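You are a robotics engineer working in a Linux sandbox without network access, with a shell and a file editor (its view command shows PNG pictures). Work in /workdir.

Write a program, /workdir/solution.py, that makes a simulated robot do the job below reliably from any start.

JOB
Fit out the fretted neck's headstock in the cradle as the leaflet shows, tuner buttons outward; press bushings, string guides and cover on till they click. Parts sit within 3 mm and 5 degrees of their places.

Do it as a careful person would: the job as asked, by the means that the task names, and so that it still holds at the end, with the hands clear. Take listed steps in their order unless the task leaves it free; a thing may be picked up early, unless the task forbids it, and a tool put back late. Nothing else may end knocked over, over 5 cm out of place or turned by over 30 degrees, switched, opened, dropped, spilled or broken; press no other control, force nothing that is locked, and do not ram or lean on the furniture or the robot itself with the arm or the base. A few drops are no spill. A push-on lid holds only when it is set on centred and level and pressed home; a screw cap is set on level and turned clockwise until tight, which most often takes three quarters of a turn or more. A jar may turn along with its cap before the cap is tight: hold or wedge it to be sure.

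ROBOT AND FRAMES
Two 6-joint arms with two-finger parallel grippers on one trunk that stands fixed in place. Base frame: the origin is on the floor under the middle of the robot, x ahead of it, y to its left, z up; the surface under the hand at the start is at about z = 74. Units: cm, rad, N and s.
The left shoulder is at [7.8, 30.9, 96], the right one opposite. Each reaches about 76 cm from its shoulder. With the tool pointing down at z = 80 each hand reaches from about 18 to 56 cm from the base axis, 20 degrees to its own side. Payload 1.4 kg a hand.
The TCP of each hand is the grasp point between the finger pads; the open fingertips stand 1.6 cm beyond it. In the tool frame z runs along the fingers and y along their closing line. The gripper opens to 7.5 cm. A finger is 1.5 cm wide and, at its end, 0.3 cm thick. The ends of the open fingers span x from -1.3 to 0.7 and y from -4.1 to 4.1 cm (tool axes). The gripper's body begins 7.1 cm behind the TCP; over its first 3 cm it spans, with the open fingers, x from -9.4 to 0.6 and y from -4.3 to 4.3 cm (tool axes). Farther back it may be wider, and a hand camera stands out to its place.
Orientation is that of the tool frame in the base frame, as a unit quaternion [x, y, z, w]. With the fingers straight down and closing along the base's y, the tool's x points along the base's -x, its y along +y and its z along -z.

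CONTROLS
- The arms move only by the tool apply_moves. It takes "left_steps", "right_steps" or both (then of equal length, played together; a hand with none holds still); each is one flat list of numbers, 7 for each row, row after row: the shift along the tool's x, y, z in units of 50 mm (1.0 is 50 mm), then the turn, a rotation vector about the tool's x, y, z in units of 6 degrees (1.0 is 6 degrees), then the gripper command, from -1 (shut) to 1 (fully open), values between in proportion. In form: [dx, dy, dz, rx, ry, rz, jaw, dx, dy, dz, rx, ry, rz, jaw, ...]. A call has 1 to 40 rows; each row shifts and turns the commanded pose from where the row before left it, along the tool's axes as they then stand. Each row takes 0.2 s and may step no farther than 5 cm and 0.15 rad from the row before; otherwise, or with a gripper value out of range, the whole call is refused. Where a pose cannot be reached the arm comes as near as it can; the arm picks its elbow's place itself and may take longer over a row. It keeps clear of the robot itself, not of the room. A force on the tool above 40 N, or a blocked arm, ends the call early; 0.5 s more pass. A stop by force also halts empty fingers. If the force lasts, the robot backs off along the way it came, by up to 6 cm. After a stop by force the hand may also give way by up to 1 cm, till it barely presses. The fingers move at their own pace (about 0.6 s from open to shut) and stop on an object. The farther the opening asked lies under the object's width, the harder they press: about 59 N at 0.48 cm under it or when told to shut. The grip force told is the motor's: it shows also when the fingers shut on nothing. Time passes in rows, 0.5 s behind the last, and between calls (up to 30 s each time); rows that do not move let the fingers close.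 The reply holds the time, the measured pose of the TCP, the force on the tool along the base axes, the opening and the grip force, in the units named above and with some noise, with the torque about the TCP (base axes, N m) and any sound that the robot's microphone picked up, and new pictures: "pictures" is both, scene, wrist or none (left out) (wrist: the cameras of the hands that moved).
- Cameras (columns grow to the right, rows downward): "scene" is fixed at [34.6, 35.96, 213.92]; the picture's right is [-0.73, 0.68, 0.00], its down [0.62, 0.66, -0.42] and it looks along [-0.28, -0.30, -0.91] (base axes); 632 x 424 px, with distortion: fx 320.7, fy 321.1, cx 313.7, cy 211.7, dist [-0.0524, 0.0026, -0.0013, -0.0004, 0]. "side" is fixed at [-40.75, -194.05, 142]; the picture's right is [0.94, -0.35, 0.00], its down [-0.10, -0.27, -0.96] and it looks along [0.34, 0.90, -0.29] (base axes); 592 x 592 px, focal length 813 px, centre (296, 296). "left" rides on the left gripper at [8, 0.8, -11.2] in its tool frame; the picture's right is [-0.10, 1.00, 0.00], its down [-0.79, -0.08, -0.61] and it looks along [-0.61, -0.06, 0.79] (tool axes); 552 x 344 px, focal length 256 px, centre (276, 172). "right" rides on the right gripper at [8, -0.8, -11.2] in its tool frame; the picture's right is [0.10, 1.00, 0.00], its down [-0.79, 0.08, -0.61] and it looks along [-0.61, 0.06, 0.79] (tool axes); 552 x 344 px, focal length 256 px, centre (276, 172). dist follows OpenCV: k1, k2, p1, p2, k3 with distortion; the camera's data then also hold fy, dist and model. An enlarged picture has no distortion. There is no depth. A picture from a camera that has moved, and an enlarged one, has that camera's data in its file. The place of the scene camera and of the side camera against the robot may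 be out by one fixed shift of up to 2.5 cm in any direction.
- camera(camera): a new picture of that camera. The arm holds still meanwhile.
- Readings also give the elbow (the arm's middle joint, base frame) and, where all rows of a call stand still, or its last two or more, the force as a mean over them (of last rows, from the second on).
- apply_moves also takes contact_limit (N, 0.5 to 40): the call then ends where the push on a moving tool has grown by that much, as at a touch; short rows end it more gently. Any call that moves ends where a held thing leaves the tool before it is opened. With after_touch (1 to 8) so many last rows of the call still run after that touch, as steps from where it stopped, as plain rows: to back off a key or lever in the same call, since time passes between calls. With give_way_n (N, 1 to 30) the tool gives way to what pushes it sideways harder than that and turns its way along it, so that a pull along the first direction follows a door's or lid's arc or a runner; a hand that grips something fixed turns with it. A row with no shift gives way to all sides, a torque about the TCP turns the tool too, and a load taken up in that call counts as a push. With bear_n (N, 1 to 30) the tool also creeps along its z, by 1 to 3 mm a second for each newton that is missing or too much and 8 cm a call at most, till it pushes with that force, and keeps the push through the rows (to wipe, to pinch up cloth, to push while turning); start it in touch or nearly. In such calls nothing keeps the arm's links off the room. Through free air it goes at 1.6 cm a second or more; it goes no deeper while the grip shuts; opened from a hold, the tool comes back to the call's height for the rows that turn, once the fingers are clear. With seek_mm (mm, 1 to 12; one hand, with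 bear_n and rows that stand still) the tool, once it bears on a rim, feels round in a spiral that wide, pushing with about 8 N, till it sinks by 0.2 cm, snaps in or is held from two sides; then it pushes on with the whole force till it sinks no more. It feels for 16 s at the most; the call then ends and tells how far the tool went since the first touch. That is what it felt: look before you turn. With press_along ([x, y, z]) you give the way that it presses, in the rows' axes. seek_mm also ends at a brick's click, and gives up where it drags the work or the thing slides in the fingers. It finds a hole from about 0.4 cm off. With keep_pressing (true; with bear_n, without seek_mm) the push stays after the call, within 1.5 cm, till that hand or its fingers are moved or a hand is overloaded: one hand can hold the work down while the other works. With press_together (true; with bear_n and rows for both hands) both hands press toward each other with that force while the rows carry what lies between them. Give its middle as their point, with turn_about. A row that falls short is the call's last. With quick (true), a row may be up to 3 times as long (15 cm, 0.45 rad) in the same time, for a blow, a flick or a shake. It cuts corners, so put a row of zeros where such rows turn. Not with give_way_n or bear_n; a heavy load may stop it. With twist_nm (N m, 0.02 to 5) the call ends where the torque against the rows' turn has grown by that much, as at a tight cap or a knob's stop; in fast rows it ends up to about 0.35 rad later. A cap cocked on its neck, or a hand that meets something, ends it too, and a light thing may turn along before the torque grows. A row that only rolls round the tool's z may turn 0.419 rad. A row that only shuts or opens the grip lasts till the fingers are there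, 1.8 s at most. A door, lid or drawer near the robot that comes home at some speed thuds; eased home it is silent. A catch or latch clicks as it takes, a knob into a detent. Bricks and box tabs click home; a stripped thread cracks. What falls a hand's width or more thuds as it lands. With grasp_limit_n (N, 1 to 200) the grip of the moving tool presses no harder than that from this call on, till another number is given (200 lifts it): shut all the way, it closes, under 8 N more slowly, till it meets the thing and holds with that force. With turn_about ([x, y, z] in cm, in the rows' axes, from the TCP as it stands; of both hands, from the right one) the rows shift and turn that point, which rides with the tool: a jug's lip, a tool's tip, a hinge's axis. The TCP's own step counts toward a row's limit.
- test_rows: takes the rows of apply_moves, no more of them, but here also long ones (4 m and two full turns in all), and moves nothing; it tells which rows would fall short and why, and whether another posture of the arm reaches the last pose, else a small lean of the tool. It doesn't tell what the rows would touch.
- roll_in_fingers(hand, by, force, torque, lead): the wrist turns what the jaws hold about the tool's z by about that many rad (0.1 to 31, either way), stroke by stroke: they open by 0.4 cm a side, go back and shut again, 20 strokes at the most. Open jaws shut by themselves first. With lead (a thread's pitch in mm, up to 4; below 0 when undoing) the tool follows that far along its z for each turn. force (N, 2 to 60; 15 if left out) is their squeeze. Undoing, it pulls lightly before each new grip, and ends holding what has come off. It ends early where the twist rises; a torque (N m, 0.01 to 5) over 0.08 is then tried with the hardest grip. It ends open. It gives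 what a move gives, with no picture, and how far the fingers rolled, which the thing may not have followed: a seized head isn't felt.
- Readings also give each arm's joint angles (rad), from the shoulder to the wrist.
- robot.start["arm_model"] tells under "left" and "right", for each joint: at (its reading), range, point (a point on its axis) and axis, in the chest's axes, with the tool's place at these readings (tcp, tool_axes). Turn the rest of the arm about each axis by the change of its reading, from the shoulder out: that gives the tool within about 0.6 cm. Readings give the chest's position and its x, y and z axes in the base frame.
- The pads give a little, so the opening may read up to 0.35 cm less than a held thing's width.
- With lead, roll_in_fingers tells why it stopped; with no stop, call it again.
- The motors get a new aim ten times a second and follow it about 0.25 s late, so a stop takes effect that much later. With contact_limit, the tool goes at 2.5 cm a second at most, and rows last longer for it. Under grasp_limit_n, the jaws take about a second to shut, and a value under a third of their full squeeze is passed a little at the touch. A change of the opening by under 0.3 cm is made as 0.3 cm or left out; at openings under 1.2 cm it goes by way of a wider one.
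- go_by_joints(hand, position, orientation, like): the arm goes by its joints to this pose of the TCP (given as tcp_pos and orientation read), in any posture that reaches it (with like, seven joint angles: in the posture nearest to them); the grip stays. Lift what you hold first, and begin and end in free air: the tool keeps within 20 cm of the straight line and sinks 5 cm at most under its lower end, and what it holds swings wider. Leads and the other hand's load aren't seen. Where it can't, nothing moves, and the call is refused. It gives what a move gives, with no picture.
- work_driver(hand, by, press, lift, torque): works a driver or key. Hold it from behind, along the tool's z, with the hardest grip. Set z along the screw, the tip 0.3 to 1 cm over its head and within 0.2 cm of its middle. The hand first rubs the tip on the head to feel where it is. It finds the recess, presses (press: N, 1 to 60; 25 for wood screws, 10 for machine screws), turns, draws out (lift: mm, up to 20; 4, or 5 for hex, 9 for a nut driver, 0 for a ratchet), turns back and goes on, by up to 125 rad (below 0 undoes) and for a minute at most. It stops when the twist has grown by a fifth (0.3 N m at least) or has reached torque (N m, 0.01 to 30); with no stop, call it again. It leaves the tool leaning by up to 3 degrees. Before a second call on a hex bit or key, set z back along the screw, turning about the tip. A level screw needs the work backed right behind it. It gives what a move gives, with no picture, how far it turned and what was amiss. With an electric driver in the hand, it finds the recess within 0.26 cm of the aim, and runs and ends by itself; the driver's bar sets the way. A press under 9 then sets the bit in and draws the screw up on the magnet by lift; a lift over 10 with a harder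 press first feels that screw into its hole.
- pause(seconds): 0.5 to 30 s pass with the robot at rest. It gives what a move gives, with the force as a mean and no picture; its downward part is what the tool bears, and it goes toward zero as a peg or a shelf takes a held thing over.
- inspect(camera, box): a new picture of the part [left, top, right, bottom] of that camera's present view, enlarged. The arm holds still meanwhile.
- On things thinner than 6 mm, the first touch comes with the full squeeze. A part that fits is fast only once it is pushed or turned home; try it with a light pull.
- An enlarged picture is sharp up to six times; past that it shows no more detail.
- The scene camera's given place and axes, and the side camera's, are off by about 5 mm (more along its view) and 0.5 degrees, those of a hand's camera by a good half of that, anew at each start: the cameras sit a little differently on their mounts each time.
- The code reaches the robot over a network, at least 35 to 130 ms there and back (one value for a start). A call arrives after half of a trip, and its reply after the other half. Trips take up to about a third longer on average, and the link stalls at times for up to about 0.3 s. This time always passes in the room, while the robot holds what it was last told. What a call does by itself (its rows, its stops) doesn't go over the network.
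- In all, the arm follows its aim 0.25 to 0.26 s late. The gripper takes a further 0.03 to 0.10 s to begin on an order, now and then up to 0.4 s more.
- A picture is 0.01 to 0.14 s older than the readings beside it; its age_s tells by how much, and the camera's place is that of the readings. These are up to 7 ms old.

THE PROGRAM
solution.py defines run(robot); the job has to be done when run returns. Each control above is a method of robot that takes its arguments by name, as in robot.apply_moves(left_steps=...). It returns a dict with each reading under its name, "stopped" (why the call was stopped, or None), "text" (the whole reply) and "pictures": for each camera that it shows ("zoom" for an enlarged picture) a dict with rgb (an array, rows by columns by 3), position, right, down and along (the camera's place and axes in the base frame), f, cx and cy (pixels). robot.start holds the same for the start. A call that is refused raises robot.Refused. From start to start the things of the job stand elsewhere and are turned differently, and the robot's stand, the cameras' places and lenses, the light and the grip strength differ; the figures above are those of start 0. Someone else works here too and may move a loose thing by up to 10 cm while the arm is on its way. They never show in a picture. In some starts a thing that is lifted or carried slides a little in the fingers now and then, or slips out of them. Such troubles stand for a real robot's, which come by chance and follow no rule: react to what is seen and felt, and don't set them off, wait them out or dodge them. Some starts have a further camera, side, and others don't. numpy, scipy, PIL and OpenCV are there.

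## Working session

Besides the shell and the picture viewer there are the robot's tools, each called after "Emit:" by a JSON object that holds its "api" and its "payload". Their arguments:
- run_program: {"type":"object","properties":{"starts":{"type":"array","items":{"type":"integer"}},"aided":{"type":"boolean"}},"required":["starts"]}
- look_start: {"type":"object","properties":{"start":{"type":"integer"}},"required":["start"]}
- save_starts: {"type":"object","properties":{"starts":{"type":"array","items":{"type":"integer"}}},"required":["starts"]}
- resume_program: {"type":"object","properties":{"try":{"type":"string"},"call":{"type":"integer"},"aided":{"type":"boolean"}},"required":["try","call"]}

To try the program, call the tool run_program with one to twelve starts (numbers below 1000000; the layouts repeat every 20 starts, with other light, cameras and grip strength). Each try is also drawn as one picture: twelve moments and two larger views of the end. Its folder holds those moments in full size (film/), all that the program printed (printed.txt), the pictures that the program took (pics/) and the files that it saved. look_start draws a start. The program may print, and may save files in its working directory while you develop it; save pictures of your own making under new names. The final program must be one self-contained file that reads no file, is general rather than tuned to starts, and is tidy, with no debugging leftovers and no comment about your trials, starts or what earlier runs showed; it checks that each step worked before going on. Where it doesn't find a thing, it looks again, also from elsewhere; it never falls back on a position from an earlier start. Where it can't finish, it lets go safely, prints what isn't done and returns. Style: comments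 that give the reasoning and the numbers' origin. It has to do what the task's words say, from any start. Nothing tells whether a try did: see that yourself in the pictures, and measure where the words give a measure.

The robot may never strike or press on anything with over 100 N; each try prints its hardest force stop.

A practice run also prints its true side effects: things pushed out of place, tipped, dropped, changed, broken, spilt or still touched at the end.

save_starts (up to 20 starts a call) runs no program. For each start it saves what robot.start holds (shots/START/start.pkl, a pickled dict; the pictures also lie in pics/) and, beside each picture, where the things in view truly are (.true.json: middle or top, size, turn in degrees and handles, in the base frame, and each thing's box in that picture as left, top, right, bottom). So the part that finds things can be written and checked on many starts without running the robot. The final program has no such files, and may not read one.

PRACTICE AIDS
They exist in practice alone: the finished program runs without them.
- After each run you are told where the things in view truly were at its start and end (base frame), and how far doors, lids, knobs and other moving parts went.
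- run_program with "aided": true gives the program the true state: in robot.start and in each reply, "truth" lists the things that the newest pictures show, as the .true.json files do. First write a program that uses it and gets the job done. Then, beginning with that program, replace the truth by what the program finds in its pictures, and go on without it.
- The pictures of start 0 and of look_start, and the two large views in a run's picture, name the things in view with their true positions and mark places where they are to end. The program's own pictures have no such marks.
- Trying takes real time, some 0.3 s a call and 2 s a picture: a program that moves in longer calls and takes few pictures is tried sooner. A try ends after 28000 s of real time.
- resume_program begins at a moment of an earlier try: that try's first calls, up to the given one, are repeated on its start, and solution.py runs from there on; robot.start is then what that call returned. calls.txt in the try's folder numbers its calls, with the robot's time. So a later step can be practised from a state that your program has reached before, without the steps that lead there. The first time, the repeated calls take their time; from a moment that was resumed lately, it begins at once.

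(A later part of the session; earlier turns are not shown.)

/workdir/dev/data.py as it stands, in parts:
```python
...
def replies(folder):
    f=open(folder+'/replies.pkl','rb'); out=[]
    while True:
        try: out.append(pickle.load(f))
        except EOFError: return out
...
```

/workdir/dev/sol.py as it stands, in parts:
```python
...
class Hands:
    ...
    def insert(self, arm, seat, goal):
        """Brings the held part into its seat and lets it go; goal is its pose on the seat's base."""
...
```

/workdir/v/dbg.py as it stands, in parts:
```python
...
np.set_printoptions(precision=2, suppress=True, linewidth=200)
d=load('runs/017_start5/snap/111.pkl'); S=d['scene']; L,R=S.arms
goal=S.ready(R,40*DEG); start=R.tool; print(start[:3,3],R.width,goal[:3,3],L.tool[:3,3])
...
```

```bash
cd /workdir && cat src/9a_hands.py src/9b_job.py
```

```text
# --------------------------------------------------------------------------------- handling

def slip(part, shift, turn):
    """Covariance for a held part that has slid between the pads, which keep it from moving across them."""
    turn = turn * min(1, 5 / part.shape.radius)
    return scatter(part.T, part.hold.point, [shift, shift / 5, shift, turn / 3, turn, turn / 3])


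def rise(part, T):
    """How far a part's top stands above the fingertips when the tool is at T."""
    return apply(part.pose, part.shape.corners)[:, 2].max() - apply(T, tip_corner(T))[2]


class Hands:
    """Takes parts up, sets them down, and fits and presses them under the eyes of both cameras."""

    def __init__(self, scene, survey, planner):
        self.scene, self.survey, self.planner = scene, survey, planner

    # --- taking and leaving

    def pick(self, way):
        scene, arm, part, hold = self.scene, way.arm, way.part, way.hold

        def target():
            yaws = closings(part.pose, hold)
            if not len(yaws):
                raise Setback(f'the {part.kind.name} lies otherwise than it seemed')
            return grasp(part.kind, part.pose, hold, yaws[np.cos(yaws - way.yaw).argmax()], way.pitch)
        arm.grip(way.opening)
        scene.travel(arm, raised(target(), rise(part, target()) + 3))
        self.survey.confirm(arm, part, closely=True)
        arm.move(raised(target(), rise(part, target()) + 0.4), within=0.2)
        self.survey.confirm(arm, part)
        arm.move(target(), free=False)
        for _ in range(3):
            self.survey.confirm(arm, part)
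            pads = apply(inv(target()) @ part.pose, [hold.point])
            miss = (apply(target(), pads) - apply(arm.tool, pads))[0]
            if abs(miss[2]) < 0.07 and norm(miss[:2]) < 0.13:
                break
            arm.creep(arm.correction(target(), pads), pads, 0.04)
        arm.grip(0)
        if not hold.width - 0.55 < arm.width < hold.width + 0.35:
            arm.grip(way.opening)
            raise Setback(f'the fingers missed the {part.kind.name}', part.place)
        # The pads have centred the part and squared it up.
        T = inv(arm.tool) @ part.pose
        axis, onto = (T[:3, 2], [1, 0, 1]) if hold.axis is None else (T[:3, :3] @ hold.axis, [0, 1, 0])
        R = swing(axis, axis * onto) @ T[:3, :3]
        T = inv(canonical(part.kind, hold, inv(pose(R, apply(T, hold.point) * [1, 0, 1] - R @ hold.point))))
        part.hold, arm.held = hold, part
        part.put(T, np.zeros((6, 6)), arm)
        part.loosen(slip(part, 0.15, 5 * DEG))
        arm.move(raised(arm.tool, 1.5), pace=0.5, free=False)
        self.check_held(arm)

    def check_held(self, arm, view=None):
        """Measures how the part sits in the fingers, allowing for it to have slid there."""
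        scene, part = self.scene, arm.held
        if view is None and part is scene.neck:
            view = scene.watching(scene.other(arm), apply(part.pose, UP), 10)
        view = view or scene.picture(arm, part.place, part.shape.radius + 1)
        for shift, turn in ((0.015, 0.4 * DEG), (0.15, 5 * DEG), (0.4, 15 * DEG)):
            part.loosen(slip(part, shift, turn))
            if scene.measure(view, part) is not False:
                return
        raise Setback(f'the {part.kind.name} is not in the fingers as it was', part.place)

    def let_go(self, arm, base=None):
        """Opens the fingers just enough, and lifts them clear of the part."""
        part, arm.held = arm.held, None
        T = inv(base.pose) @ part.pose if base else part.pose
        part.put(T, doubt(T, np.zeros(3), 0.1, 0.15, *[4 * DEG / max(part.shape.radius, 2)] * 2), base)
        arm.grip(arm.width + 0.9)
        arm.move(raised(arm.tool, rise(part, arm.tool) + 1.5), pace=0.7, free=False)

    def put_down(self, arm, P):
        """Sets the held part on the bench at P."""
        part = arm.held
        self.scene.travel(arm, raised(P, 2.0) @ inv(part.T), within=0.3)
        self.check_held(arm)
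        arm.move(raised(P, 0.35) @ inv(part.T), pace=0.5, within=0.2)
        arm.push(arm.toward(raised(arm.tool, P[2, 3] - part.pose[2, 3] - 0.25)), 0.5, apply(part.T, part.kind.balance))
        P = pose(P[:3, :3], np.r_[part.pose[:2, 3], P[2, 3]])
        self.let_go(arm)
        part.put(P, doubt(P, part.kind.balance, 0.3, 0.04, 2 * DEG, 5 * DEG))

    # --- fitting

    def watch(self, worker, marks):
        """Brings the other hand's camera to where it sees these points from a new side."""
        scene, point = self.scene, marks.mean(0)
        arm = scene.other(worker)
        poses, costs = scene.viewpoints(arm, point, (25, 30, 36, 43), range(-25, 66, 10))
        poses, costs = np.concatenate([poses, [arm.tool]]), np.r_[0.5 * costs + 1, 0 if scene.in_sight(arm, point) else np.inf]
        eyes = (poses @ arm.lens)[:, :3, 3]
        distance = norm(point - eyes, axis=1)
        rays = (point - eyes) / distance[:, None]
        parallax = np.arccos(abs(rays @ unit(point - worker.camera[:3, 3])))
        costs += 6 * np.maximum(60 * DEG - parallax, 0) + 3 * abs(np.arccos(-rays[:, 2]) - 55 * DEG) + 0.08 * distance
        screens = worker.fingers() + [(HAND_BODY, worker.tool), (ROOM, scene.cradle.T)]
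        screens += [(t.shape, t.pose) for t in scene.parts if t is not worker.held and 1 < norm((t.place - point)[:2]) < 9]
        for mark in marks:
            hidden = np.zeros(len(eyes), bool)
            for shape, T in screens:
                local, eye = apply(inv(T), eyes), apply(inv(T), mark)
                for solid in shape.solids:
                    hidden |= solid.hides(local, eye, -0.05)
            costs += 6 * hidden / len(marks)
        scene.go_best([(arm, poses, costs)], make_way=False)

    def observe(self, worker, seat, part, both=True):
        """The cameras measure the part against its seat.  Returns how many of them saw it there."""
        scene, count = self.scene, 0
        for arm in (worker, scene.other(worker))[:1 + both]:
            middle, radius = (apply(seat.pose, seat.travel * UP) + apply(part.pose, UP)) / 2, max(2.6, part.shape.radius + 0.5)
            if part is scene.neck:
                middle, radius = (part.place, 12) if arm is worker else (middle, 6.5)
            view = scene.picture(arm, middle, radius)
            if scene.measure(view, seat.base) is False:
                arm.arrive(arm.q, jolt=1.0)
                scene.measure(view, seat.base)
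            for other in scene.parts:
                if other is not part and other.holder and norm((other.place - middle)[:2]) < radius - 1:
                    scene.measure(view, other)
            if part is arm.held or part is worker.held is scene.neck:
                self.check_held(worker, view)
                count += 1
            else:
                count += bool(scene.measure(view, part))
        return count

    def aim(self, arm, target, marks, within, look):
        """Lines the tool up so that the shoulder alone, turning on, takes it to target().

        The joints stick and slip by millimetres; with one joint moving, that can't put the tool off sideways."""
        for attempt in range(6):
            look()
            change, J = arm.correction(target(), marks()), arm.motion(marks())
            drop = -J[:, 2, 1].mean() * change[1]
            aside = norm(J[:, :2] @ (change * [1, 0, 1, 1, 1, 1]), axis=1).mean()
            if aside < within * (1 + 0.2 * attempt) and drop > 0.05:
                return
            change[1] *= 1 - np.clip(drop, 0.15, 0.5) / drop
            arm.creep(change, marks(), 0.6 * within)

    def insert(self, arm, seat, goal):
        """Brings the held part into its seat and lets it go; goal is its pose on the seat's base."""
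        scene, part = self.scene, arm.held
        marks = lambda: apply(part.T, seat.marks)
        above = lambda height: raised(seat.base.pose @ goal, height) @ inv(part.T)
        depth = lambda: seat.travel - seat.miss(part)[1]

        def push(change, force, wiggle):
            arm.push(change, force, marks().mean(0), wiggle)
            part.loosen(slip(part, 0.05, 2 * DEG))
            self.observe(arm, seat, part)
        scene.travel(arm, above(seat.travel + 1.3), within=0.4)
        self.watch(arm, apply(part.pose, ring(min(part.shape.radius, 3) / 2, 0.3, sides=8)))
        self.observe(arm, seat, part)
        for attempt in range(4):
            arm.move(above(seat.travel + 0.35), pace=0.5, within=0.2)
            self.aim(arm, lambda: above(seat.travel - 0.03), marks, seat.within, lambda: self.observe(arm, seat, part))
            for wiggle in (0, 0.008, 0.016):
                if depth() < 0.15:
                    push(arm.correction(above(seat.travel - 0.3), marks()) * [0, 1, 0, 0, 0, 0], 2.0, wiggle)
            if depth() >= 0.15:
                break
            arm.move(raised(arm.tool, 0.7), pace=0.5, free=False)
        else:
            raise Setback(f'the {part.kind.name} did not go in')
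        wiggle = 0.0
        while depth() < seat.entry - 0.06 and wiggle < 0.02:
            before = depth()
            push(arm.toward(above(max(seat.travel - before - 0.9, -0.1))), 4.0, wiggle)
            wiggle += 0.008 * (depth() < before + 0.1)
        self.let_go(arm, seat.base)
        seat.part = part

    def press(self, seat, favourite):
        """Bears down on a part that stands in its seat, harder and harder, till it clicks.  Returns the arm."""
        scene, part = self.scene, seat.part
        top = part.shape.corners[:, 2].max() * UP
        opening = 2 * POST_RADIUS + 0.25 if part.kind is BUSHING else 0.0          # astride the post
        arm, R = self.planner.pressing(part, apply(seat.pose, top), opening, favourite)
        corner = tip_corner(R)
        above = lambda height: pose(R, apply(part.pose, top) + height * UP - R @ corner)
        post = max(seat.travel - seat.miss(part)[1] - top[2], 0.0)
        arm.grip(opening)
        scene.travel(arm, above(post + 1.2), within=0.4)
        self.watch(arm, apply(part.pose, ring(0.6, top[2] - 0.3, sides=8)))

        def look():
            scene.measure(scene.picture(arm, apply(arm.tool, corner), 2.6), Fingers(arm))
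            self.observe(arm, seat, part, both=False)
        self.observe(arm, seat, part)
        arm.move(above(post + 0.35), pace=0.5, within=0.2)
        self.aim(arm, lambda: above(post), lambda: [corner], 0.04, look)
        arm.push(arm.correction(above(post - 0.2), [corner]) * [0, 1, 0, 0, 0, 0], 1.0, corner)
        arm.push(arm.toward(raised(arm.tool, apply(part.pose, top)[2] - apply(arm.tool, corner)[2] - 0.3)), 2.0, corner)
        arm.heard = ''
        for force in (8, 14, 20, 26, 32):
            arm.bear(force, corner)
            if 'click' in arm.heard:
                break
        arm.relax()
        seat.clicked = 'click' in arm.heard
        T = raised(part.T, -seat.miss(part)[1] * (1 if seat.clicked else 0.5))
        part.put(T, doubt(T, part.kind.balance, 0.05, 0.08 if seat.clicked else 0.3, 2 * DEG, 2 * DEG), seat.base)
        arm.move(raised(arm.tool, 3), pace=0.7, free=False)
        return arm


# ---------------------------------------------------------------------------------- the job

class Job:
    """The leaflet's steps, in its order."""

    ORDER = [TUNER, NECK, BUSHING, GUIDE, COVER, NUT]

    def __init__(self, robot):
        self.scene = Scene(robot)
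        self.survey, self.planner = Survey(self.scene), Planner(self.scene)
        self.hands = Hands(self.scene, self.survey, self.planner)
        self.seats, self.worker = [], self.scene.arms[0]

    def prepare(self):
        scene, survey = self.scene, self.survey
        survey.find_fixtures()
        survey.calibrate()
        survey.search(lambda: False)
        cradle, neck = scene.cradle, scene.neck
        pocket, posts = PLATE_TOP - BOARD_TOP, POST_TOP - TUNER_HEIGHT
        corners = oblong(span(0, TUNER_HALF), span(0, TUNER_HALF), 0)[:, :2]
        # A machine head's button points along its y, so that the far row is turned by half a turn.
        self.seats = [Seat(TUNER, cradle, at(x, y, BOARD_TOP, np.pi * (y < 0)), pocket, pocket, corners, 0.03) for x, y in POSTS]
        self.seats.append(Seat(NECK, cradle, at(0, 0, BOARD_TOP + TUNER_HEIGHT), posts, posts, POSTS + [(SADDLE_FRONT, 0)], 0.07))
        self.seats += [Seat(BUSHING, neck, at(x, y, HEAD_TOP - SLEEVE_TOP), posts - HEAD_TOP + SLEEVE_TOP, 1.0, clicks=True)
                       for x, y in POSTS]
        self.seats += [Seat(GUIDE, neck, at(GUIDE_X, y, HEAD_TOP - PIN_TOP), PIN_TOP, 0.45, clicks=True) for y in span(0, GUIDE_Y)]
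        self.seats.append(Seat(COVER, neck, at(RECESS_X, 0, HEAD_TOP - TAB_TOP), TAB_TOP, 0.4,
                               [(x, 0) for x in span(0, TAB_HALF_X)], clicks=True))
        slot = FRETBOARD_TOP - SLOT_FLOOR
        self.seats.append(Seat(NUT, neck, at(SLOT_X, 0, SLOT_FLOOR), slot, slot, [(0, y) for y in span(0, NUT_HALF_Y)]))

    def loose(self, kind):
        return [thing for thing in self.scene.things if thing.kind is kind and thing.holder is None]

    def complete(self, kind):
        """Fills all the seats of one kind, trying again after setbacks."""
        seats = [seat for seat in self.seats if seat.kind is kind]
        for _ in range(5 * len(seats) + 10):
            left = [seat for seat in seats if not seat.done]
            if not left:
                return
            try:
                self.advance(kind, left)
                self.planner.whim = 0.0
            except (Setback, self.scene.robot.Refused) as setback:
                print('Trying again:', setback)
                self.planner.whim += 1.0
                self.recover(getattr(setback, 'place', None))
        raise Setback(f'the {kind.name} step failed again and again')

    def advance(self, kind, seats):
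        """One move: presses a part that waits for it, or brings a part to its seat or a step nearer."""
        hands, planner = self.hands, self.planner
        for seat in seats:
            if seat.part:
                if seat.clicks:
                    self.worker = hands.press(seat, self.worker)
                return self.check(seat)
        if not self.survey.search(lambda: self.loose(kind)):
            raise Setback(f'no {kind.name} is to be seen')
        way = planner.plan(self.loose(kind), seats)
        arm = self.worker = way.arm
        hands.pick(way)
        seat, goal = way.goal
        if seat is None:
            return hands.put_down(arm, goal)
        goals, poses = planner.seat_goals(seats)
        seat, goal = goals[planner.placing(arm, poses)]
        hands.insert(arm, seat, goal)
        self.check(seat)

    def check(self, seat):
        """Looks whether the part is home; if it is not even in its seat, it counts as loose again."""
        part = seat.part
        seen = self.hands.observe(self.worker, seat, part)
        sideways, height, tilt, turn = seat.miss(part)
        # The job allows 3 mm and 5 degrees; a part that is truly home is well within that.
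        if seen and sideways < 0.22 and abs(height) < 0.15 and max(tilt, turn) < 4 * DEG and (seat.clicked or not seat.clicks):
            seat.done = True
        elif not (seen and seat.clicks and sideways < 0.25 and height < seat.travel - 0.1 and tilt < 15 * DEG):
            seat.part = None
            part.put(part.pose, doubt(part.pose, part.kind.balance, 0.3, 0.1, 2 * DEG, 2 * DEG))
            if not seen and part is not self.scene.neck:
                self.scene.parts.remove(part)
            raise Setback(f'the {part.kind.name} is not in its seat', part.place)

    def recover(self, place):
        """Frees both hands, and looks again at the place where something was amiss."""
        scene = self.scene
        for arm in scene.arms:
            arm.relax()
            if arm.held and arm.width < arm.held.hold.width - 0.55:
                place = arm.held.place
                if arm.held is not scene.neck:
                    scene.parts.remove(arm.held)
                arm.held.put(arm.held.pose, np.zeros((6, 6)))
                arm.held = None
            if arm.tool[2, 3] < BENCH_Z + 9:
                arm.move(raised(arm.tool, 2.5), pace=0.5, free=False)
            if arm.held:
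                stops = self.planner.stopovers(arm.held).reshape(-1, 4, 4)
                self.hands.put_down(arm, stops[self.planner.placing(arm, stops)])
        if place is not None:
            self.survey.scan(scene.look_at(np.r_[place[:2], BENCH_Z + 1], 12, scene.arms, 34, 20 * DEG))


def run(robot):
    job = Job(robot)
    job.prepare()
    for kind in job.ORDER:
        job.complete(kind)
```

```bash
cd /workdir && cat dev/hooks.py dev/hooks2.py dev/t_job.py dev/mock.py dev/sub.py; nproc; free -g
```

```text
# ======================================================================= development hooks
import os, pickle, time, io, sys
SHARED = {k: v for k, v in list(globals().items()) if isinstance(v, (Shape, Kind))}
SHARED.update({k + '.shape': v.shape for k, v in list(SHARED.items()) if isinstance(v, Kind)})
DEV = dict(calls=0, pics=0, truth={}, t0=time.process_time(), view=None, img=None, robot=None)


class _P(pickle.Pickler):
    def persistent_id(self, o):
        if isinstance(o, (Shape, Kind)):
            for k, v in SHARED.items():
                if v is o:
                    return k
        if type(o).__name__ in ('Recorder', 'FakeRobot'):
            return 'robot'
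        if isinstance(o, type) and o.__module__ == __name__:
            return 'class:' + o.__name__
        if isinstance(o, View):
            return 'none'


class _U(pickle.Unpickler):
    def persistent_load(self, k):
        if k == 'none':
            return None
        if k.startswith('class:'):
            return globals()[k[6:]]
        return DEV['robot'] if k == 'robot' else SHARED[k]


def dump(o, name):
    with open(name, 'wb') as f:
        _P(f).dump(o)


def load(name):
    with open(name, 'rb') as f:
        return _U(f).load()


def log(*a):
    print('[c%d p%d cpu%.0f]' % (DEV['calls'], DEV['pics'], time.process_time() - DEV['t0']), *a, flush=True, file=DEV.get('file') or sys.stdout)


class Recorder:
    def __init__(self, robot):
        self._r, self.start, self.Refused = robot, robot.start, robot.Refused
        DEV['robot'] = self
        os.makedirs('snap', exist_ok=True)
        os.makedirs('ov', exist_ok=True)
        self._f = open('replies.pkl', 'wb')
        DEV['file'] = open('log.txt', 'w')
        np.set_printoptions(precision=3, suppress=True, linewidth=170)

    def __getattr__(self, name):
        def call(**kw):
            r = getattr(self._r, name)(**kw)
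            DEV['calls'] += 1
            DEV['reply'] = r
            pickle.dump((DEV['calls'], name, kw, {k: v for k, v in r.items() if k != 'pictures'}), self._f)
            self._f.flush()
            if r.get('stopped'):
                log('STOPPED', r['stopped'])
            return r
        return call


def draw(img, view, shape, T, screens=(), colour=(255, 0, 255), step=3.0):
    P, N = view.edges(shape, T, screens, step)
    k = img.shape[1] / view.size[0]
    for u in (view.project(apply(T, P)) + 0.5) * k - 0.5:
        cv2.circle(img, tuple(int(round(c * 16)) for c in u), 8, colour, -1, cv2.LINE_AA, 4)


def canvas(view, k=2):
    return cv2.resize(np.clip(view.rgb, 0, 255).astype(np.uint8), None, fx=k, fy=k, interpolation=cv2.INTER_CUBIC)


def flush_overlay():
    if DEV['img'] is not None and os.path.isdir('ov'):
        cv2.imwrite('ov/%03d.jpg' % DEV['pics'], DEV['img'][..., ::-1], [1, 88])
    DEV['img'] = None


_picture, _accept = Scene.picture, Scene.accept


def picture_hook(self, arm, *a, **k):
    flush_overlay()
    view = _picture(self, arm, *a, **k)
    DEV['pics'] += 1
    r = DEV.get('reply', {})
    if 'pictures' in r and os.path.isdir('snap'):
        pic = list(r['pictures'].values())[0]
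        dump(dict(scene=self, arm=arm, picture=pic, truth=r.get('truth'), call=DEV['calls']), 'snap/%03d.pkl' % DEV['pics'])
    DEV['view'], DEV['img'], DEV['line'] = view, canvas(view), 0
    return view


def note(view, text):
    if view is DEV['view'] and DEV['img'] is not None:
        DEV['line'] += 1
        cv2.putText(DEV['img'], text, (4, 18 * DEV['line']), 0, 0.55, (255, 255, 0), 1, cv2.LINE_AA)


def accept_hook(self, view, thing, fit):
    if view is DEV['view'] and DEV['img'] is not None:
        draw(DEV['img'], view, fit.shape, fit.T, fit.screens, step=5)
        name = thing.kind.name if hasattr(thing, 'kind') else 'fingers'
        note(view, '%s s%.2f n%d z%.1f' % (name, fit.support, fit.count, fit.surprise))
    return _accept(self, view, thing, fit)


Scene.picture, Scene.accept = picture_hook, accept_hook


_take_in, _identify = Survey.take_in, Evidence.identify


def identify_hook(self, point, *a):
    r = _identify(self, point, *a)
    DEV['found'] = r
    return r


def take_in_hook(self, view, point):
    part = _take_in(self, view, point)
    r = DEV['found']
    text = 'nothing' if not r else '%s w%.1f s%.2f tilt%.0f lev%d shown%.2f' % (r[1].name, r[0], r[3].support, np.arccos((view.arm.camera @ r[3].T)[2, 2]) / DEG, r[4], self.scene.shown(view, r[1].shape, r[2], part))
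    log('take_in', point.round(1), 'TAKEN' if part else 'refused', text)
    note(view, text)
    if r and not part and DEV['img'] is not None:
        draw(DEV['img'], view, r[3].shape, r[3].T, r[3].screens, (255, 0, 0), 5)
    return part


Survey.take_in, Evidence.identify = take_in_hook, identify_hook


def report(S):
    for t in S.things:
        log(t.kind.name, t.pose[:3, 3], 'yaw %.1f tilt %.1f' % (bearing(t.pose[:, 0]) / DEG, np.arccos(min(t.pose[2, 2], 1)) / DEG), 'sd', np.sqrt(np.diag(S.belief.P)[t.slot]) * [1, 1, 1, 57, 57, 57])
    for a in S.arms:
        log(a.side, 'zero', a.errors[a.ZERO] / DEG, 'mount', a.errors[a.MOUNT] * [1, 1, 1, 57, 57, 57])


# ======================================================================= handling hooks
def wrap(cls, name, before=None, after=None):
    inner = getattr(cls, name)

    def outer(self, *a, **k):
        if before:
            before(self, *a, **k)
        r = inner(self, *a, **k)
        if after:
            after(r, self, *a, **k)
        return r
    setattr(cls, name, outer)


def tool_text(T):
    return '%s lean%.0f' % (T[:3, 3].round(2), np.arccos(-T[2, 2]) / DEG)


def miss_text(seat, part):
    T = inv(seat.pose) @ part.pose
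    s, h, t, u = seat.miss(part)
    A = adjoint(inv(part.pose)) @ (part.sensitivity() - seat.base.sensitivity())
    sd = np.sqrt(np.diag(A @ part.belief.P @ A.T))
    return 'xy %s h %.3f tilt %.1f turn %.1f sd %s' % ((seat.pose[:3, :3] @ T[:3, 3])[:2].round(3), h, t / DEG, u / DEG, (sd * [1, 1, 1, 57, 57, 57]).round(3))


def truth_near(point, name=None):
    t = DEV.get('reply', {}).get('truth')
    t = t['things'] if isinstance(t, dict) else (t or [])
    t = [x for x in t if name is None or name in x['name']]
    if not t:
        return ''
    x = min(t, key=lambda x: norm(np.array(x['centre']) - point))
    return 'TRUTH %s %s yaw %s tilt %s' % (x['name'], x['centre'], x.get('yaw'), x.get('tilt'))


wrap(Planner, 'plan', after=lambda w, s, *a: log('PLAN', w.part.kind.name, w.part.place.round(1), w.arm.side, 'cost %.1f hold %d yaw %.0f pitch %.0f open %.1f' % (
    w.cost, w.part.kind.holds.index(w.hold) if w.hold in w.part.kind.holds else -1, w.yaw / DEG, w.pitch / DEG, w.opening), 'seat' if w.goal[0] else 'STOPOVER', w.goal[1][:3, 3].round(1)))
wrap(Survey, 'confirm', after=lambda r, s, arm, part, closely=False: log('  confirm', part.place.round(2), 'in tool', apply(inv(arm.tool), part.place).round(2), truth_near(part.place)))
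wrap(Arm, 'grip', after=lambda r, s, o, **k: log('  grip', s.side, '%.2f -> %.2f' % (o, s.width)))
wrap(Hands, 'check_held', after=lambda r, s, arm, view=None: view is None and log('  held', apply(arm.held.T, arm.held.hold.point).round(2), 'tilt %.1f' % (angle(arm.held.pose[:3, 2], UP) / DEG)))
wrap(Hands, 'observe', after=lambda r, s, w, seat, part, both=True: log('  observe', r, miss_text(seat, part), truth_near(part.place)))
wrap(Hands, 'watch', after=lambda r, s, w, marks: log('  watch from', s.scene.other(w).camera[:3, 3].round(1), 'worker eye', w.camera[:3, 3].round(1), tool_text(w.tool)))
wrap(Hands, 'let_go', before=lambda s, arm, base=None: log('  let go'))
wrap(Hands, 'press', before=lambda s, seat, f: log('PRESS', seat.kind.name), after=lambda r, s, seat, f: log('  pressed', r.side, seat.clicked))
wrap(Hands, 'insert', before=lambda s, arm, seat, goal: log('INSERT', seat.kind.name, seat.T[:3, 3].round(1)))
wrap(Job, 'check', after=lambda r, s, seat: log('CHECK', seat.kind.name, 'done' if seat.done else 'not yet'))
wrap(Job, 'recover', before=lambda s, place: log('RECOVER', place))
wrap(Setback, '__init__', before=lambda s, *a: log('SETBACK', *a))


def q_before(s, *a, **k):
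    DEV['q'], DEV['tool'], DEV['c0'] = s.q.copy(), s.tool.copy(), DEV['calls']


def moved(s):
    return 'got %s tcp %s in %d' % (((s.q - DEV['q']) * 1000).round(1), (s.tool[:3, 3] - DEV['tool'][:3, 3]).round(3), DEV['calls'] - DEV['c0'])


wrap(Arm, 'creep', q_before, lambda r, s, change, *a: log('    creep', (change * 1000).round(1), moved(s)))
wrap(Arm, 'push', q_before, lambda r, s, change, force, point, wiggle=0: log('    push', force, wiggle, (change * 1000).round(1), moved(s)))
wrap(Arm, 'bear', q_before, lambda r, s, force, point: log('    bear', force, moved(s), 'F', s.force, 'CLICK' if 'click' in s.heard else ''))
wrap(Arm, 'move', q_before, lambda r, s, T, *a, **k: log('    move', s.side, tool_text(T), 'miss', (s.tool[:3, 3] - T[:3, 3]).round(2), 'in', DEV['calls'] - DEV['c0']))


def checkpoint(job, *a):
    flush_overlay()
    if os.path.isdir('snap'):
        os.makedirs('ck', exist_ok=True)
        dump(job, 'ck/%04d.pkl' % DEV['calls'])
        log('CHECKPOINT', DEV['calls'], 'time', DEV.get('reply', {}).get('time_s'))


wrap(Job, 'advance', before=checkpoint)


def run(robot):
    import traceback
    robot = Recorder(robot)
    try:
        if RESUME:
            job = load(RESUME)
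            DEV['calls'] = int(RESUME[-8:-4])
        else:
            job = Job(robot)
            job.prepare()
            report(job.scene)
        for kind in job.ORDER[:STEPS]:
            job.complete(kind)
        checkpoint(job)
    except Setback as e:
        print('setback', e)
    except StopIteration:
        print('stopped by limit')
    except Exception:
        print(traceback.format_exc()[-1500:])
    flush_overlay()
    print(DEV['calls'], DEV['pics'])


def _limit(*a, **k):
    DEV['setbacks'] = DEV.get('setbacks', 0) + 1
    if DEV['setbacks'] > MAXSET:
        raise StopIteration


wrap(Job, 'recover', before=_limit)
"""Flow test: perfect arms, no pictures."""
import sys; sys.path.insert(0,'/workdir'); sys.path.insert(0,'/workdir/dev')
from data import *
import sol, traceback
np.set_printoptions(precision=3, suppress=True, linewidth=170)
class Refused(Exception): pass
class FakeRobot:
    Refused=Refused
    def __init__(s,st): s.start=st; s.state={k:v for k,v in st.items() if k.startswith(('left_','right_'))}; s.rows=0
    def test_rows(s,**k): DEV['calls']+=1; return dict(text='ok')
    def apply_moves(s,pictures=None,**k):
        DEV['calls']+=1
        for arm in s.scene.arms:
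            rows=k.get(arm.side+'_steps')
            if rows is None: continue
            rows=np.reshape(rows,(-1,7)); s.rows+=len(rows)+2.5
            assert len(rows)<=40 and norm(rows[:,:3],axis=1).max()<=1 and norm(rows[:,3:6],axis=1).max()*6*DEG<=0.15 and abs(rows[:,6]).max()<=1
            T=arm.command; q=np.array(s.state[arm.side+'_joint angles'])[arm.kin.MOVING]; aim=arm.aim
            for r in rows:
                T=T@twist(np.r_[r[:3]*5,r[3:6]*6*DEG]); aim=arm.kin.refine(T,aim)
                a=aim-arm.bias(aim)
                q=np.clip(q,a-arm.FRICTION,a+arm.FRICTION)
            if s.block: q=s.block(arm,q)
            T=arm.kin.forward(q); full=np.zeros(7); full[arm.kin.MOVING]=q
            w=(rows[-1,6]+1)*3.75
            if w<0.05 and s.width: w=s.width
            s.state.update({arm.side+'_joint angles':full,arm.side+'_tcp_pos':T[:3,3],arm.side+'_orientation':Rotation.from_matrix(T[:3,:3]).as_quat(),arm.side+'_width':w})
        return dict(s.state,stopped=None,text='click' if s.block else '')
    block=None; width=0
def picture(self,arm,point,radius):
    DEV['pics']+=1; DEV['calls']+=1
    v=View(dict(rgb=np.zeros((344,552,3)),f=256,cx=276,cy=172)); v.arm=arm
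    X=apply(inv(arm.camera),point); u=v.project(X)
    if not v.inside(u): log('!!! point out of view',arm.side,u)
    return v
Scene.picture=picture
Scene.measure=lambda s,v,t: True
Scene.accept=None
Survey.scan=lambda s,v: None
sol.Evidence=type('E',(),dict(__init__=lambda *a:None,identify=lambda *a:None))
_pick=Hands.pick
def pick(self,way):
    R.width=way.hold.width-0.2
    try: return _pick(self,way)
    finally: pass
Hands.pick=pick
_lg=Hands.let_go
def let_go(self,arm,base=None):
    R.width=0; return _lg(self,arm,base)
Hands.let_go=let_go
_bear=Arm.bear
def bear(self,*a):
    q0=self.q; R.block=lambda arm,q:q0
    _bear(self,*a); R.block=None
Arm.bear=bear
def setup(s):
    global R
    st=pickle.load(open('/workdir/shots/%d/start.pkl'%s,'rb')); R=FakeRobot(st); DEV['robot']=R
    J=Job(R); S=R.scene=J.scene
    for t in pickle.load(open('/workdir/runs/014_start%d/label.pkl'%s,'rb'))['truth']:
        k=KN[t['name']]; T=tpose(t)
        if T is None:
            rest=min(k.rests,key=lambda r:abs(np.arccos(r[2,2])/DEG-t['tilt'])); T=at(*t['centre'][:2],74.0 if t['centre'][2]<75.3 else 75.32,t['yaw']*DEG)@rest
        th=Thing(S.belief,k,T,np.eye(6)*1e-4)
        if k is CRADLE: S.cradle=th
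        elif k is NECK: S.neck=th
        elif k is BLOCK: S.block=th
        else: S.parts.append(th)
    J.survey.find_fixtures=J.survey.calibrate=lambda:None
    _s=J.survey.search
    J.survey.search=lambda done,points=None: bool(done())
    return J
if __name__=='__main__':
    for s in map(int,sys.argv[1:]):
        DEV.update(calls=0,pics=0,t0=time.process_time())
        J=setup(s); J.prepare()
        try:
            for kind in J.ORDER: J.complete(kind)
        except Setback as e: log('FAILED',e)
        log('END',s,'robot time %.0f'%(R.rows*0.2))
def sub(path, old, new, count=1):
    path=path if path.startswith('/') else __import__('glob').glob('/workdir/src/%s*.py'%path)[0]
    s=open(path).read()
    assert old in s, (path, old)
    assert count!=1 or s.count(old)==1, ('ambiguous', path, old)
    open(path,'w').write(s.replace(old,new,count))
2
               total        used        free      shared  buff/cache   available
Mem:               3           0           3           0           0           3
Swap:              0           0           0
```

```bash
cd /workdir && cat dev/data.py dev/trace.py && python3 - <<'E'
import sys; sys.path.insert(0,'dev')
from data import *
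for f in ('runs/017_start3','runs/017_start5'):
    n=0
    for c,name,kw,r in replies(f):
        if 'reach' in r['text'] or r.get('stopped'):
            t=r['text']
            print(f,c,name,r.get('stopped'),'|',t[:700].replace('\n',' / '))
            n+=1
            if n>4: break
E
```

```text
import sys; sys.path.insert(0,'/workdir'); sys.path.insert(0,'/workdir/dev')
from sol import *
import glob, json
KN={'machine head':TUNER,'tuner bushing':BUSHING,'string guide':GUIDE,'truss rod cover':COVER,'slotted bone nut':NUT,'fretted neck':NECK,'neck cradle':CRADLE,'bushing block':BLOCK}
def replies(folder):
    f=open(folder+'/replies.pkl','rb'); out=[]
    while True:
        try: out.append(pickle.load(f))
        except EOFError: return out
def truth_list(t): return t['things'] if isinstance(t,dict) else (t or [])
def merged(folder,s):
    T={}
    for r in replies(folder):
        for t in truth_list(r[3].get('truth')): T[(t['name'],tuple(np.round(np.array(t['centre'][:2]))))]=t
    for j in glob.glob('/workdir/shots/%d/pics/*.true.json'%(s%20)):
        for t in json.load(open(j))['things']: T.setdefault((t['name'],tuple(np.round(np.array(t['centre'][:2])))),t)
    out=[]
    for t in T.values():
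        if t['name'] in KN and not any(o['name']==t['name'] and norm(np.subtract(o['centre'],t['centre']))<0.5 for o in out): out.append(t)
    return out
def tpose(t):
    k=KN[t['name']]; x,y,z=t['centre']; yaw=t['yaw']*DEG; base=74.0 if t['foot_top_z'][0]<74.7 else 75.35
    if k is TUNER: return at(x,y,base,yaw)@at(0,-1.2,0)
    if k is NECK: return at(x,y,74,yaw+np.pi)@at(24.26,0,0)
    if k is CRADLE: return at(x,y,74,yaw+np.pi)@at(24.8,0,0)
    if k is BLOCK: return at(x,y,74,yaw+np.pi)
    if t['tilt']>10: return None
    return at(x,y,base,yaw)
def union(items):
    so=[];cr=[]
    for sh,T in items:
        so+=[Solid(apply(T,s.corners),s.finish) for s in sh.solids]
        if len(sh.creases): cr.append(apply(T,sh.corners[sh.creases]))
    return Shape(so,cr)
if __name__=='__main__':
    for folder in sys.argv[1:]:
        s=int(folder.split('start')[1]); tr=merged(folder,s)
        last=load(sorted(glob.glob(folder+'/snap/*.pkl'))[-1])['scene']
        if not any(t['name']=='neck cradle' for t in tr):
            x,y=last.cradle.T[:2,3]; tr.append(dict(name='neck cradle',centre=[42.8+5*round((x-42.8)/5),-23+5*round((y-1.8)/5),76.2],yaw=-90,tilt=0,foot_top_z=[74,78]))
        if not any(t['name']=='bushing block' for t in tr):
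            B=tpose([t for t in tr if t['name']=='neck cradle'][0])@inv(last.cradle.T)@last.block.T
            tr.append(dict(name='bushing block',centre=[*B[:2,3].round(2),75.1],yaw=bearing(B[:,0])/DEG-180,tilt=0,foot_top_z=[74,78]))
        cr=[t for t in tr if t['name']=='neck cradle']; bl=[t for t in tr if t['name']=='bushing block']
        print(s,len(tr),{k.name:sum(KN[t['name']] is k for t in tr) for k in PARTS},[t['centre'] for t in cr+bl],[(t['name'][:7],t['tilt']) for t in tr if t['tilt']>5])
        W=union([(KN[t['name']].shape,tpose(t)) for t in tr if tpose(t) is not None]); out=[]
        for f in sorted(glob.glob(folder+'/snap/*.pkl'))[4:]:
            d=load(f); v=View(d['picture']); arm=v.arm=d['arm']; S=d['scene']
            C=arm.camera
            if S.cradle and cr: C=tpose(cr[0])@inv(S.cradle.T)@C
            scr=[(sh,inv(arm.camera)@T,0.15) for sh,T in arm.fingers()]+[(GRIPPER,inv(arm.camera)@arm.tool,0)]
            A=adjoint(C); k=3 if int(f[-7:-4])<8 else 1
            fit=Fit(v,W,inv(C),(A*(k*np.array([.4,.4,.4,.012,.012,.012]))**2)@A.T,scr)
            fit=Fit(v,W,fit.T,(A*(np.array([.05,.05,.3,.001,.001,.005]))**2)@A.T,scr) if fit.count else fit
            out.append(dict(file=f,C=inv(fit.T),support=fit.support,count=fit.count))
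        print('   ',' '.join('%.2f'%o['support'] for o in out))
        pickle.dump(dict(truth=tr,pics=out),open(folder+'/label.pkl','wb'))
import sys; sys.path.insert(0,'/workdir/dev')
from data import *
np.set_printoptions(precision=1, suppress=True, linewidth=200)
class FakeRobot:
    def __init__(s,st): s.start=st
def trace(folder):
    ck=sorted(glob.glob(folder+'/ck/*.pkl'))[0]; J=load(ck); c0=int(ck[-8:-4]); out=[]
    arms={a.side:a for a in J.scene.arms}
    for c,name,kw,r in replies(folder):
        if c<=c0 or name!='apply_moves': continue
        for side,a in arms.items():
            rows=kw.get(side+'_steps'); aims=[]
            for row in np.reshape(rows or [],(-1,7)):
                a.command=a.command@twist(np.r_[row[:3]*5,row[3:6]*6*DEG]); a.aim=a.kin.refine(a.command,a.aim); aims.append(a.aim)
            q0=a.q.copy(); a.read(r)
            out.append(dict(c=c,side=side,aims=np.array(aims),aim=a.aim.copy(),q0=q0,q=a.q.copy(),t=r['time_s'],raw=np.array(r[side+'_joint angles'])[a.kin.MOVING],tcp=np.array(r[side+'_tcp_pos']),F=a.force))
    return out
if __name__=='__main__':
    for o in trace(sys.argv[1]):
        if o['side']==sys.argv[2] and int(sys.argv[3])<=o['c']<=int(sys.argv[4]):
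            print(o['c'],'%.1f'%o['t'],len(o['aims']),'first',(o['aims'][0]-o['q0'])*1000 if len(o['aims']) else '', 'lag',(o['aim']-o['q'])*1000,'dq',(o['q']-o['q0'])*1000)
runs/017_start3 1 test_rows None | every row is in reach
runs/017_start3 7 test_rows None | every row is in reach
runs/017_start3 13 test_rows None | every row is in reach
runs/017_start3 16 test_rows None | every row is in reach
runs/017_start3 19 test_rows None | every row is in reach
runs/017_start5 1 test_rows None | every row is in reach
runs/017_start5 7 test_rows None | every row is in reach
runs/017_start5 13 test_rows None | every row is in reach
runs/017_start5 16 test_rows None | every row is in reach
runs/017_start5 19 test_rows None | every row is in reach
```

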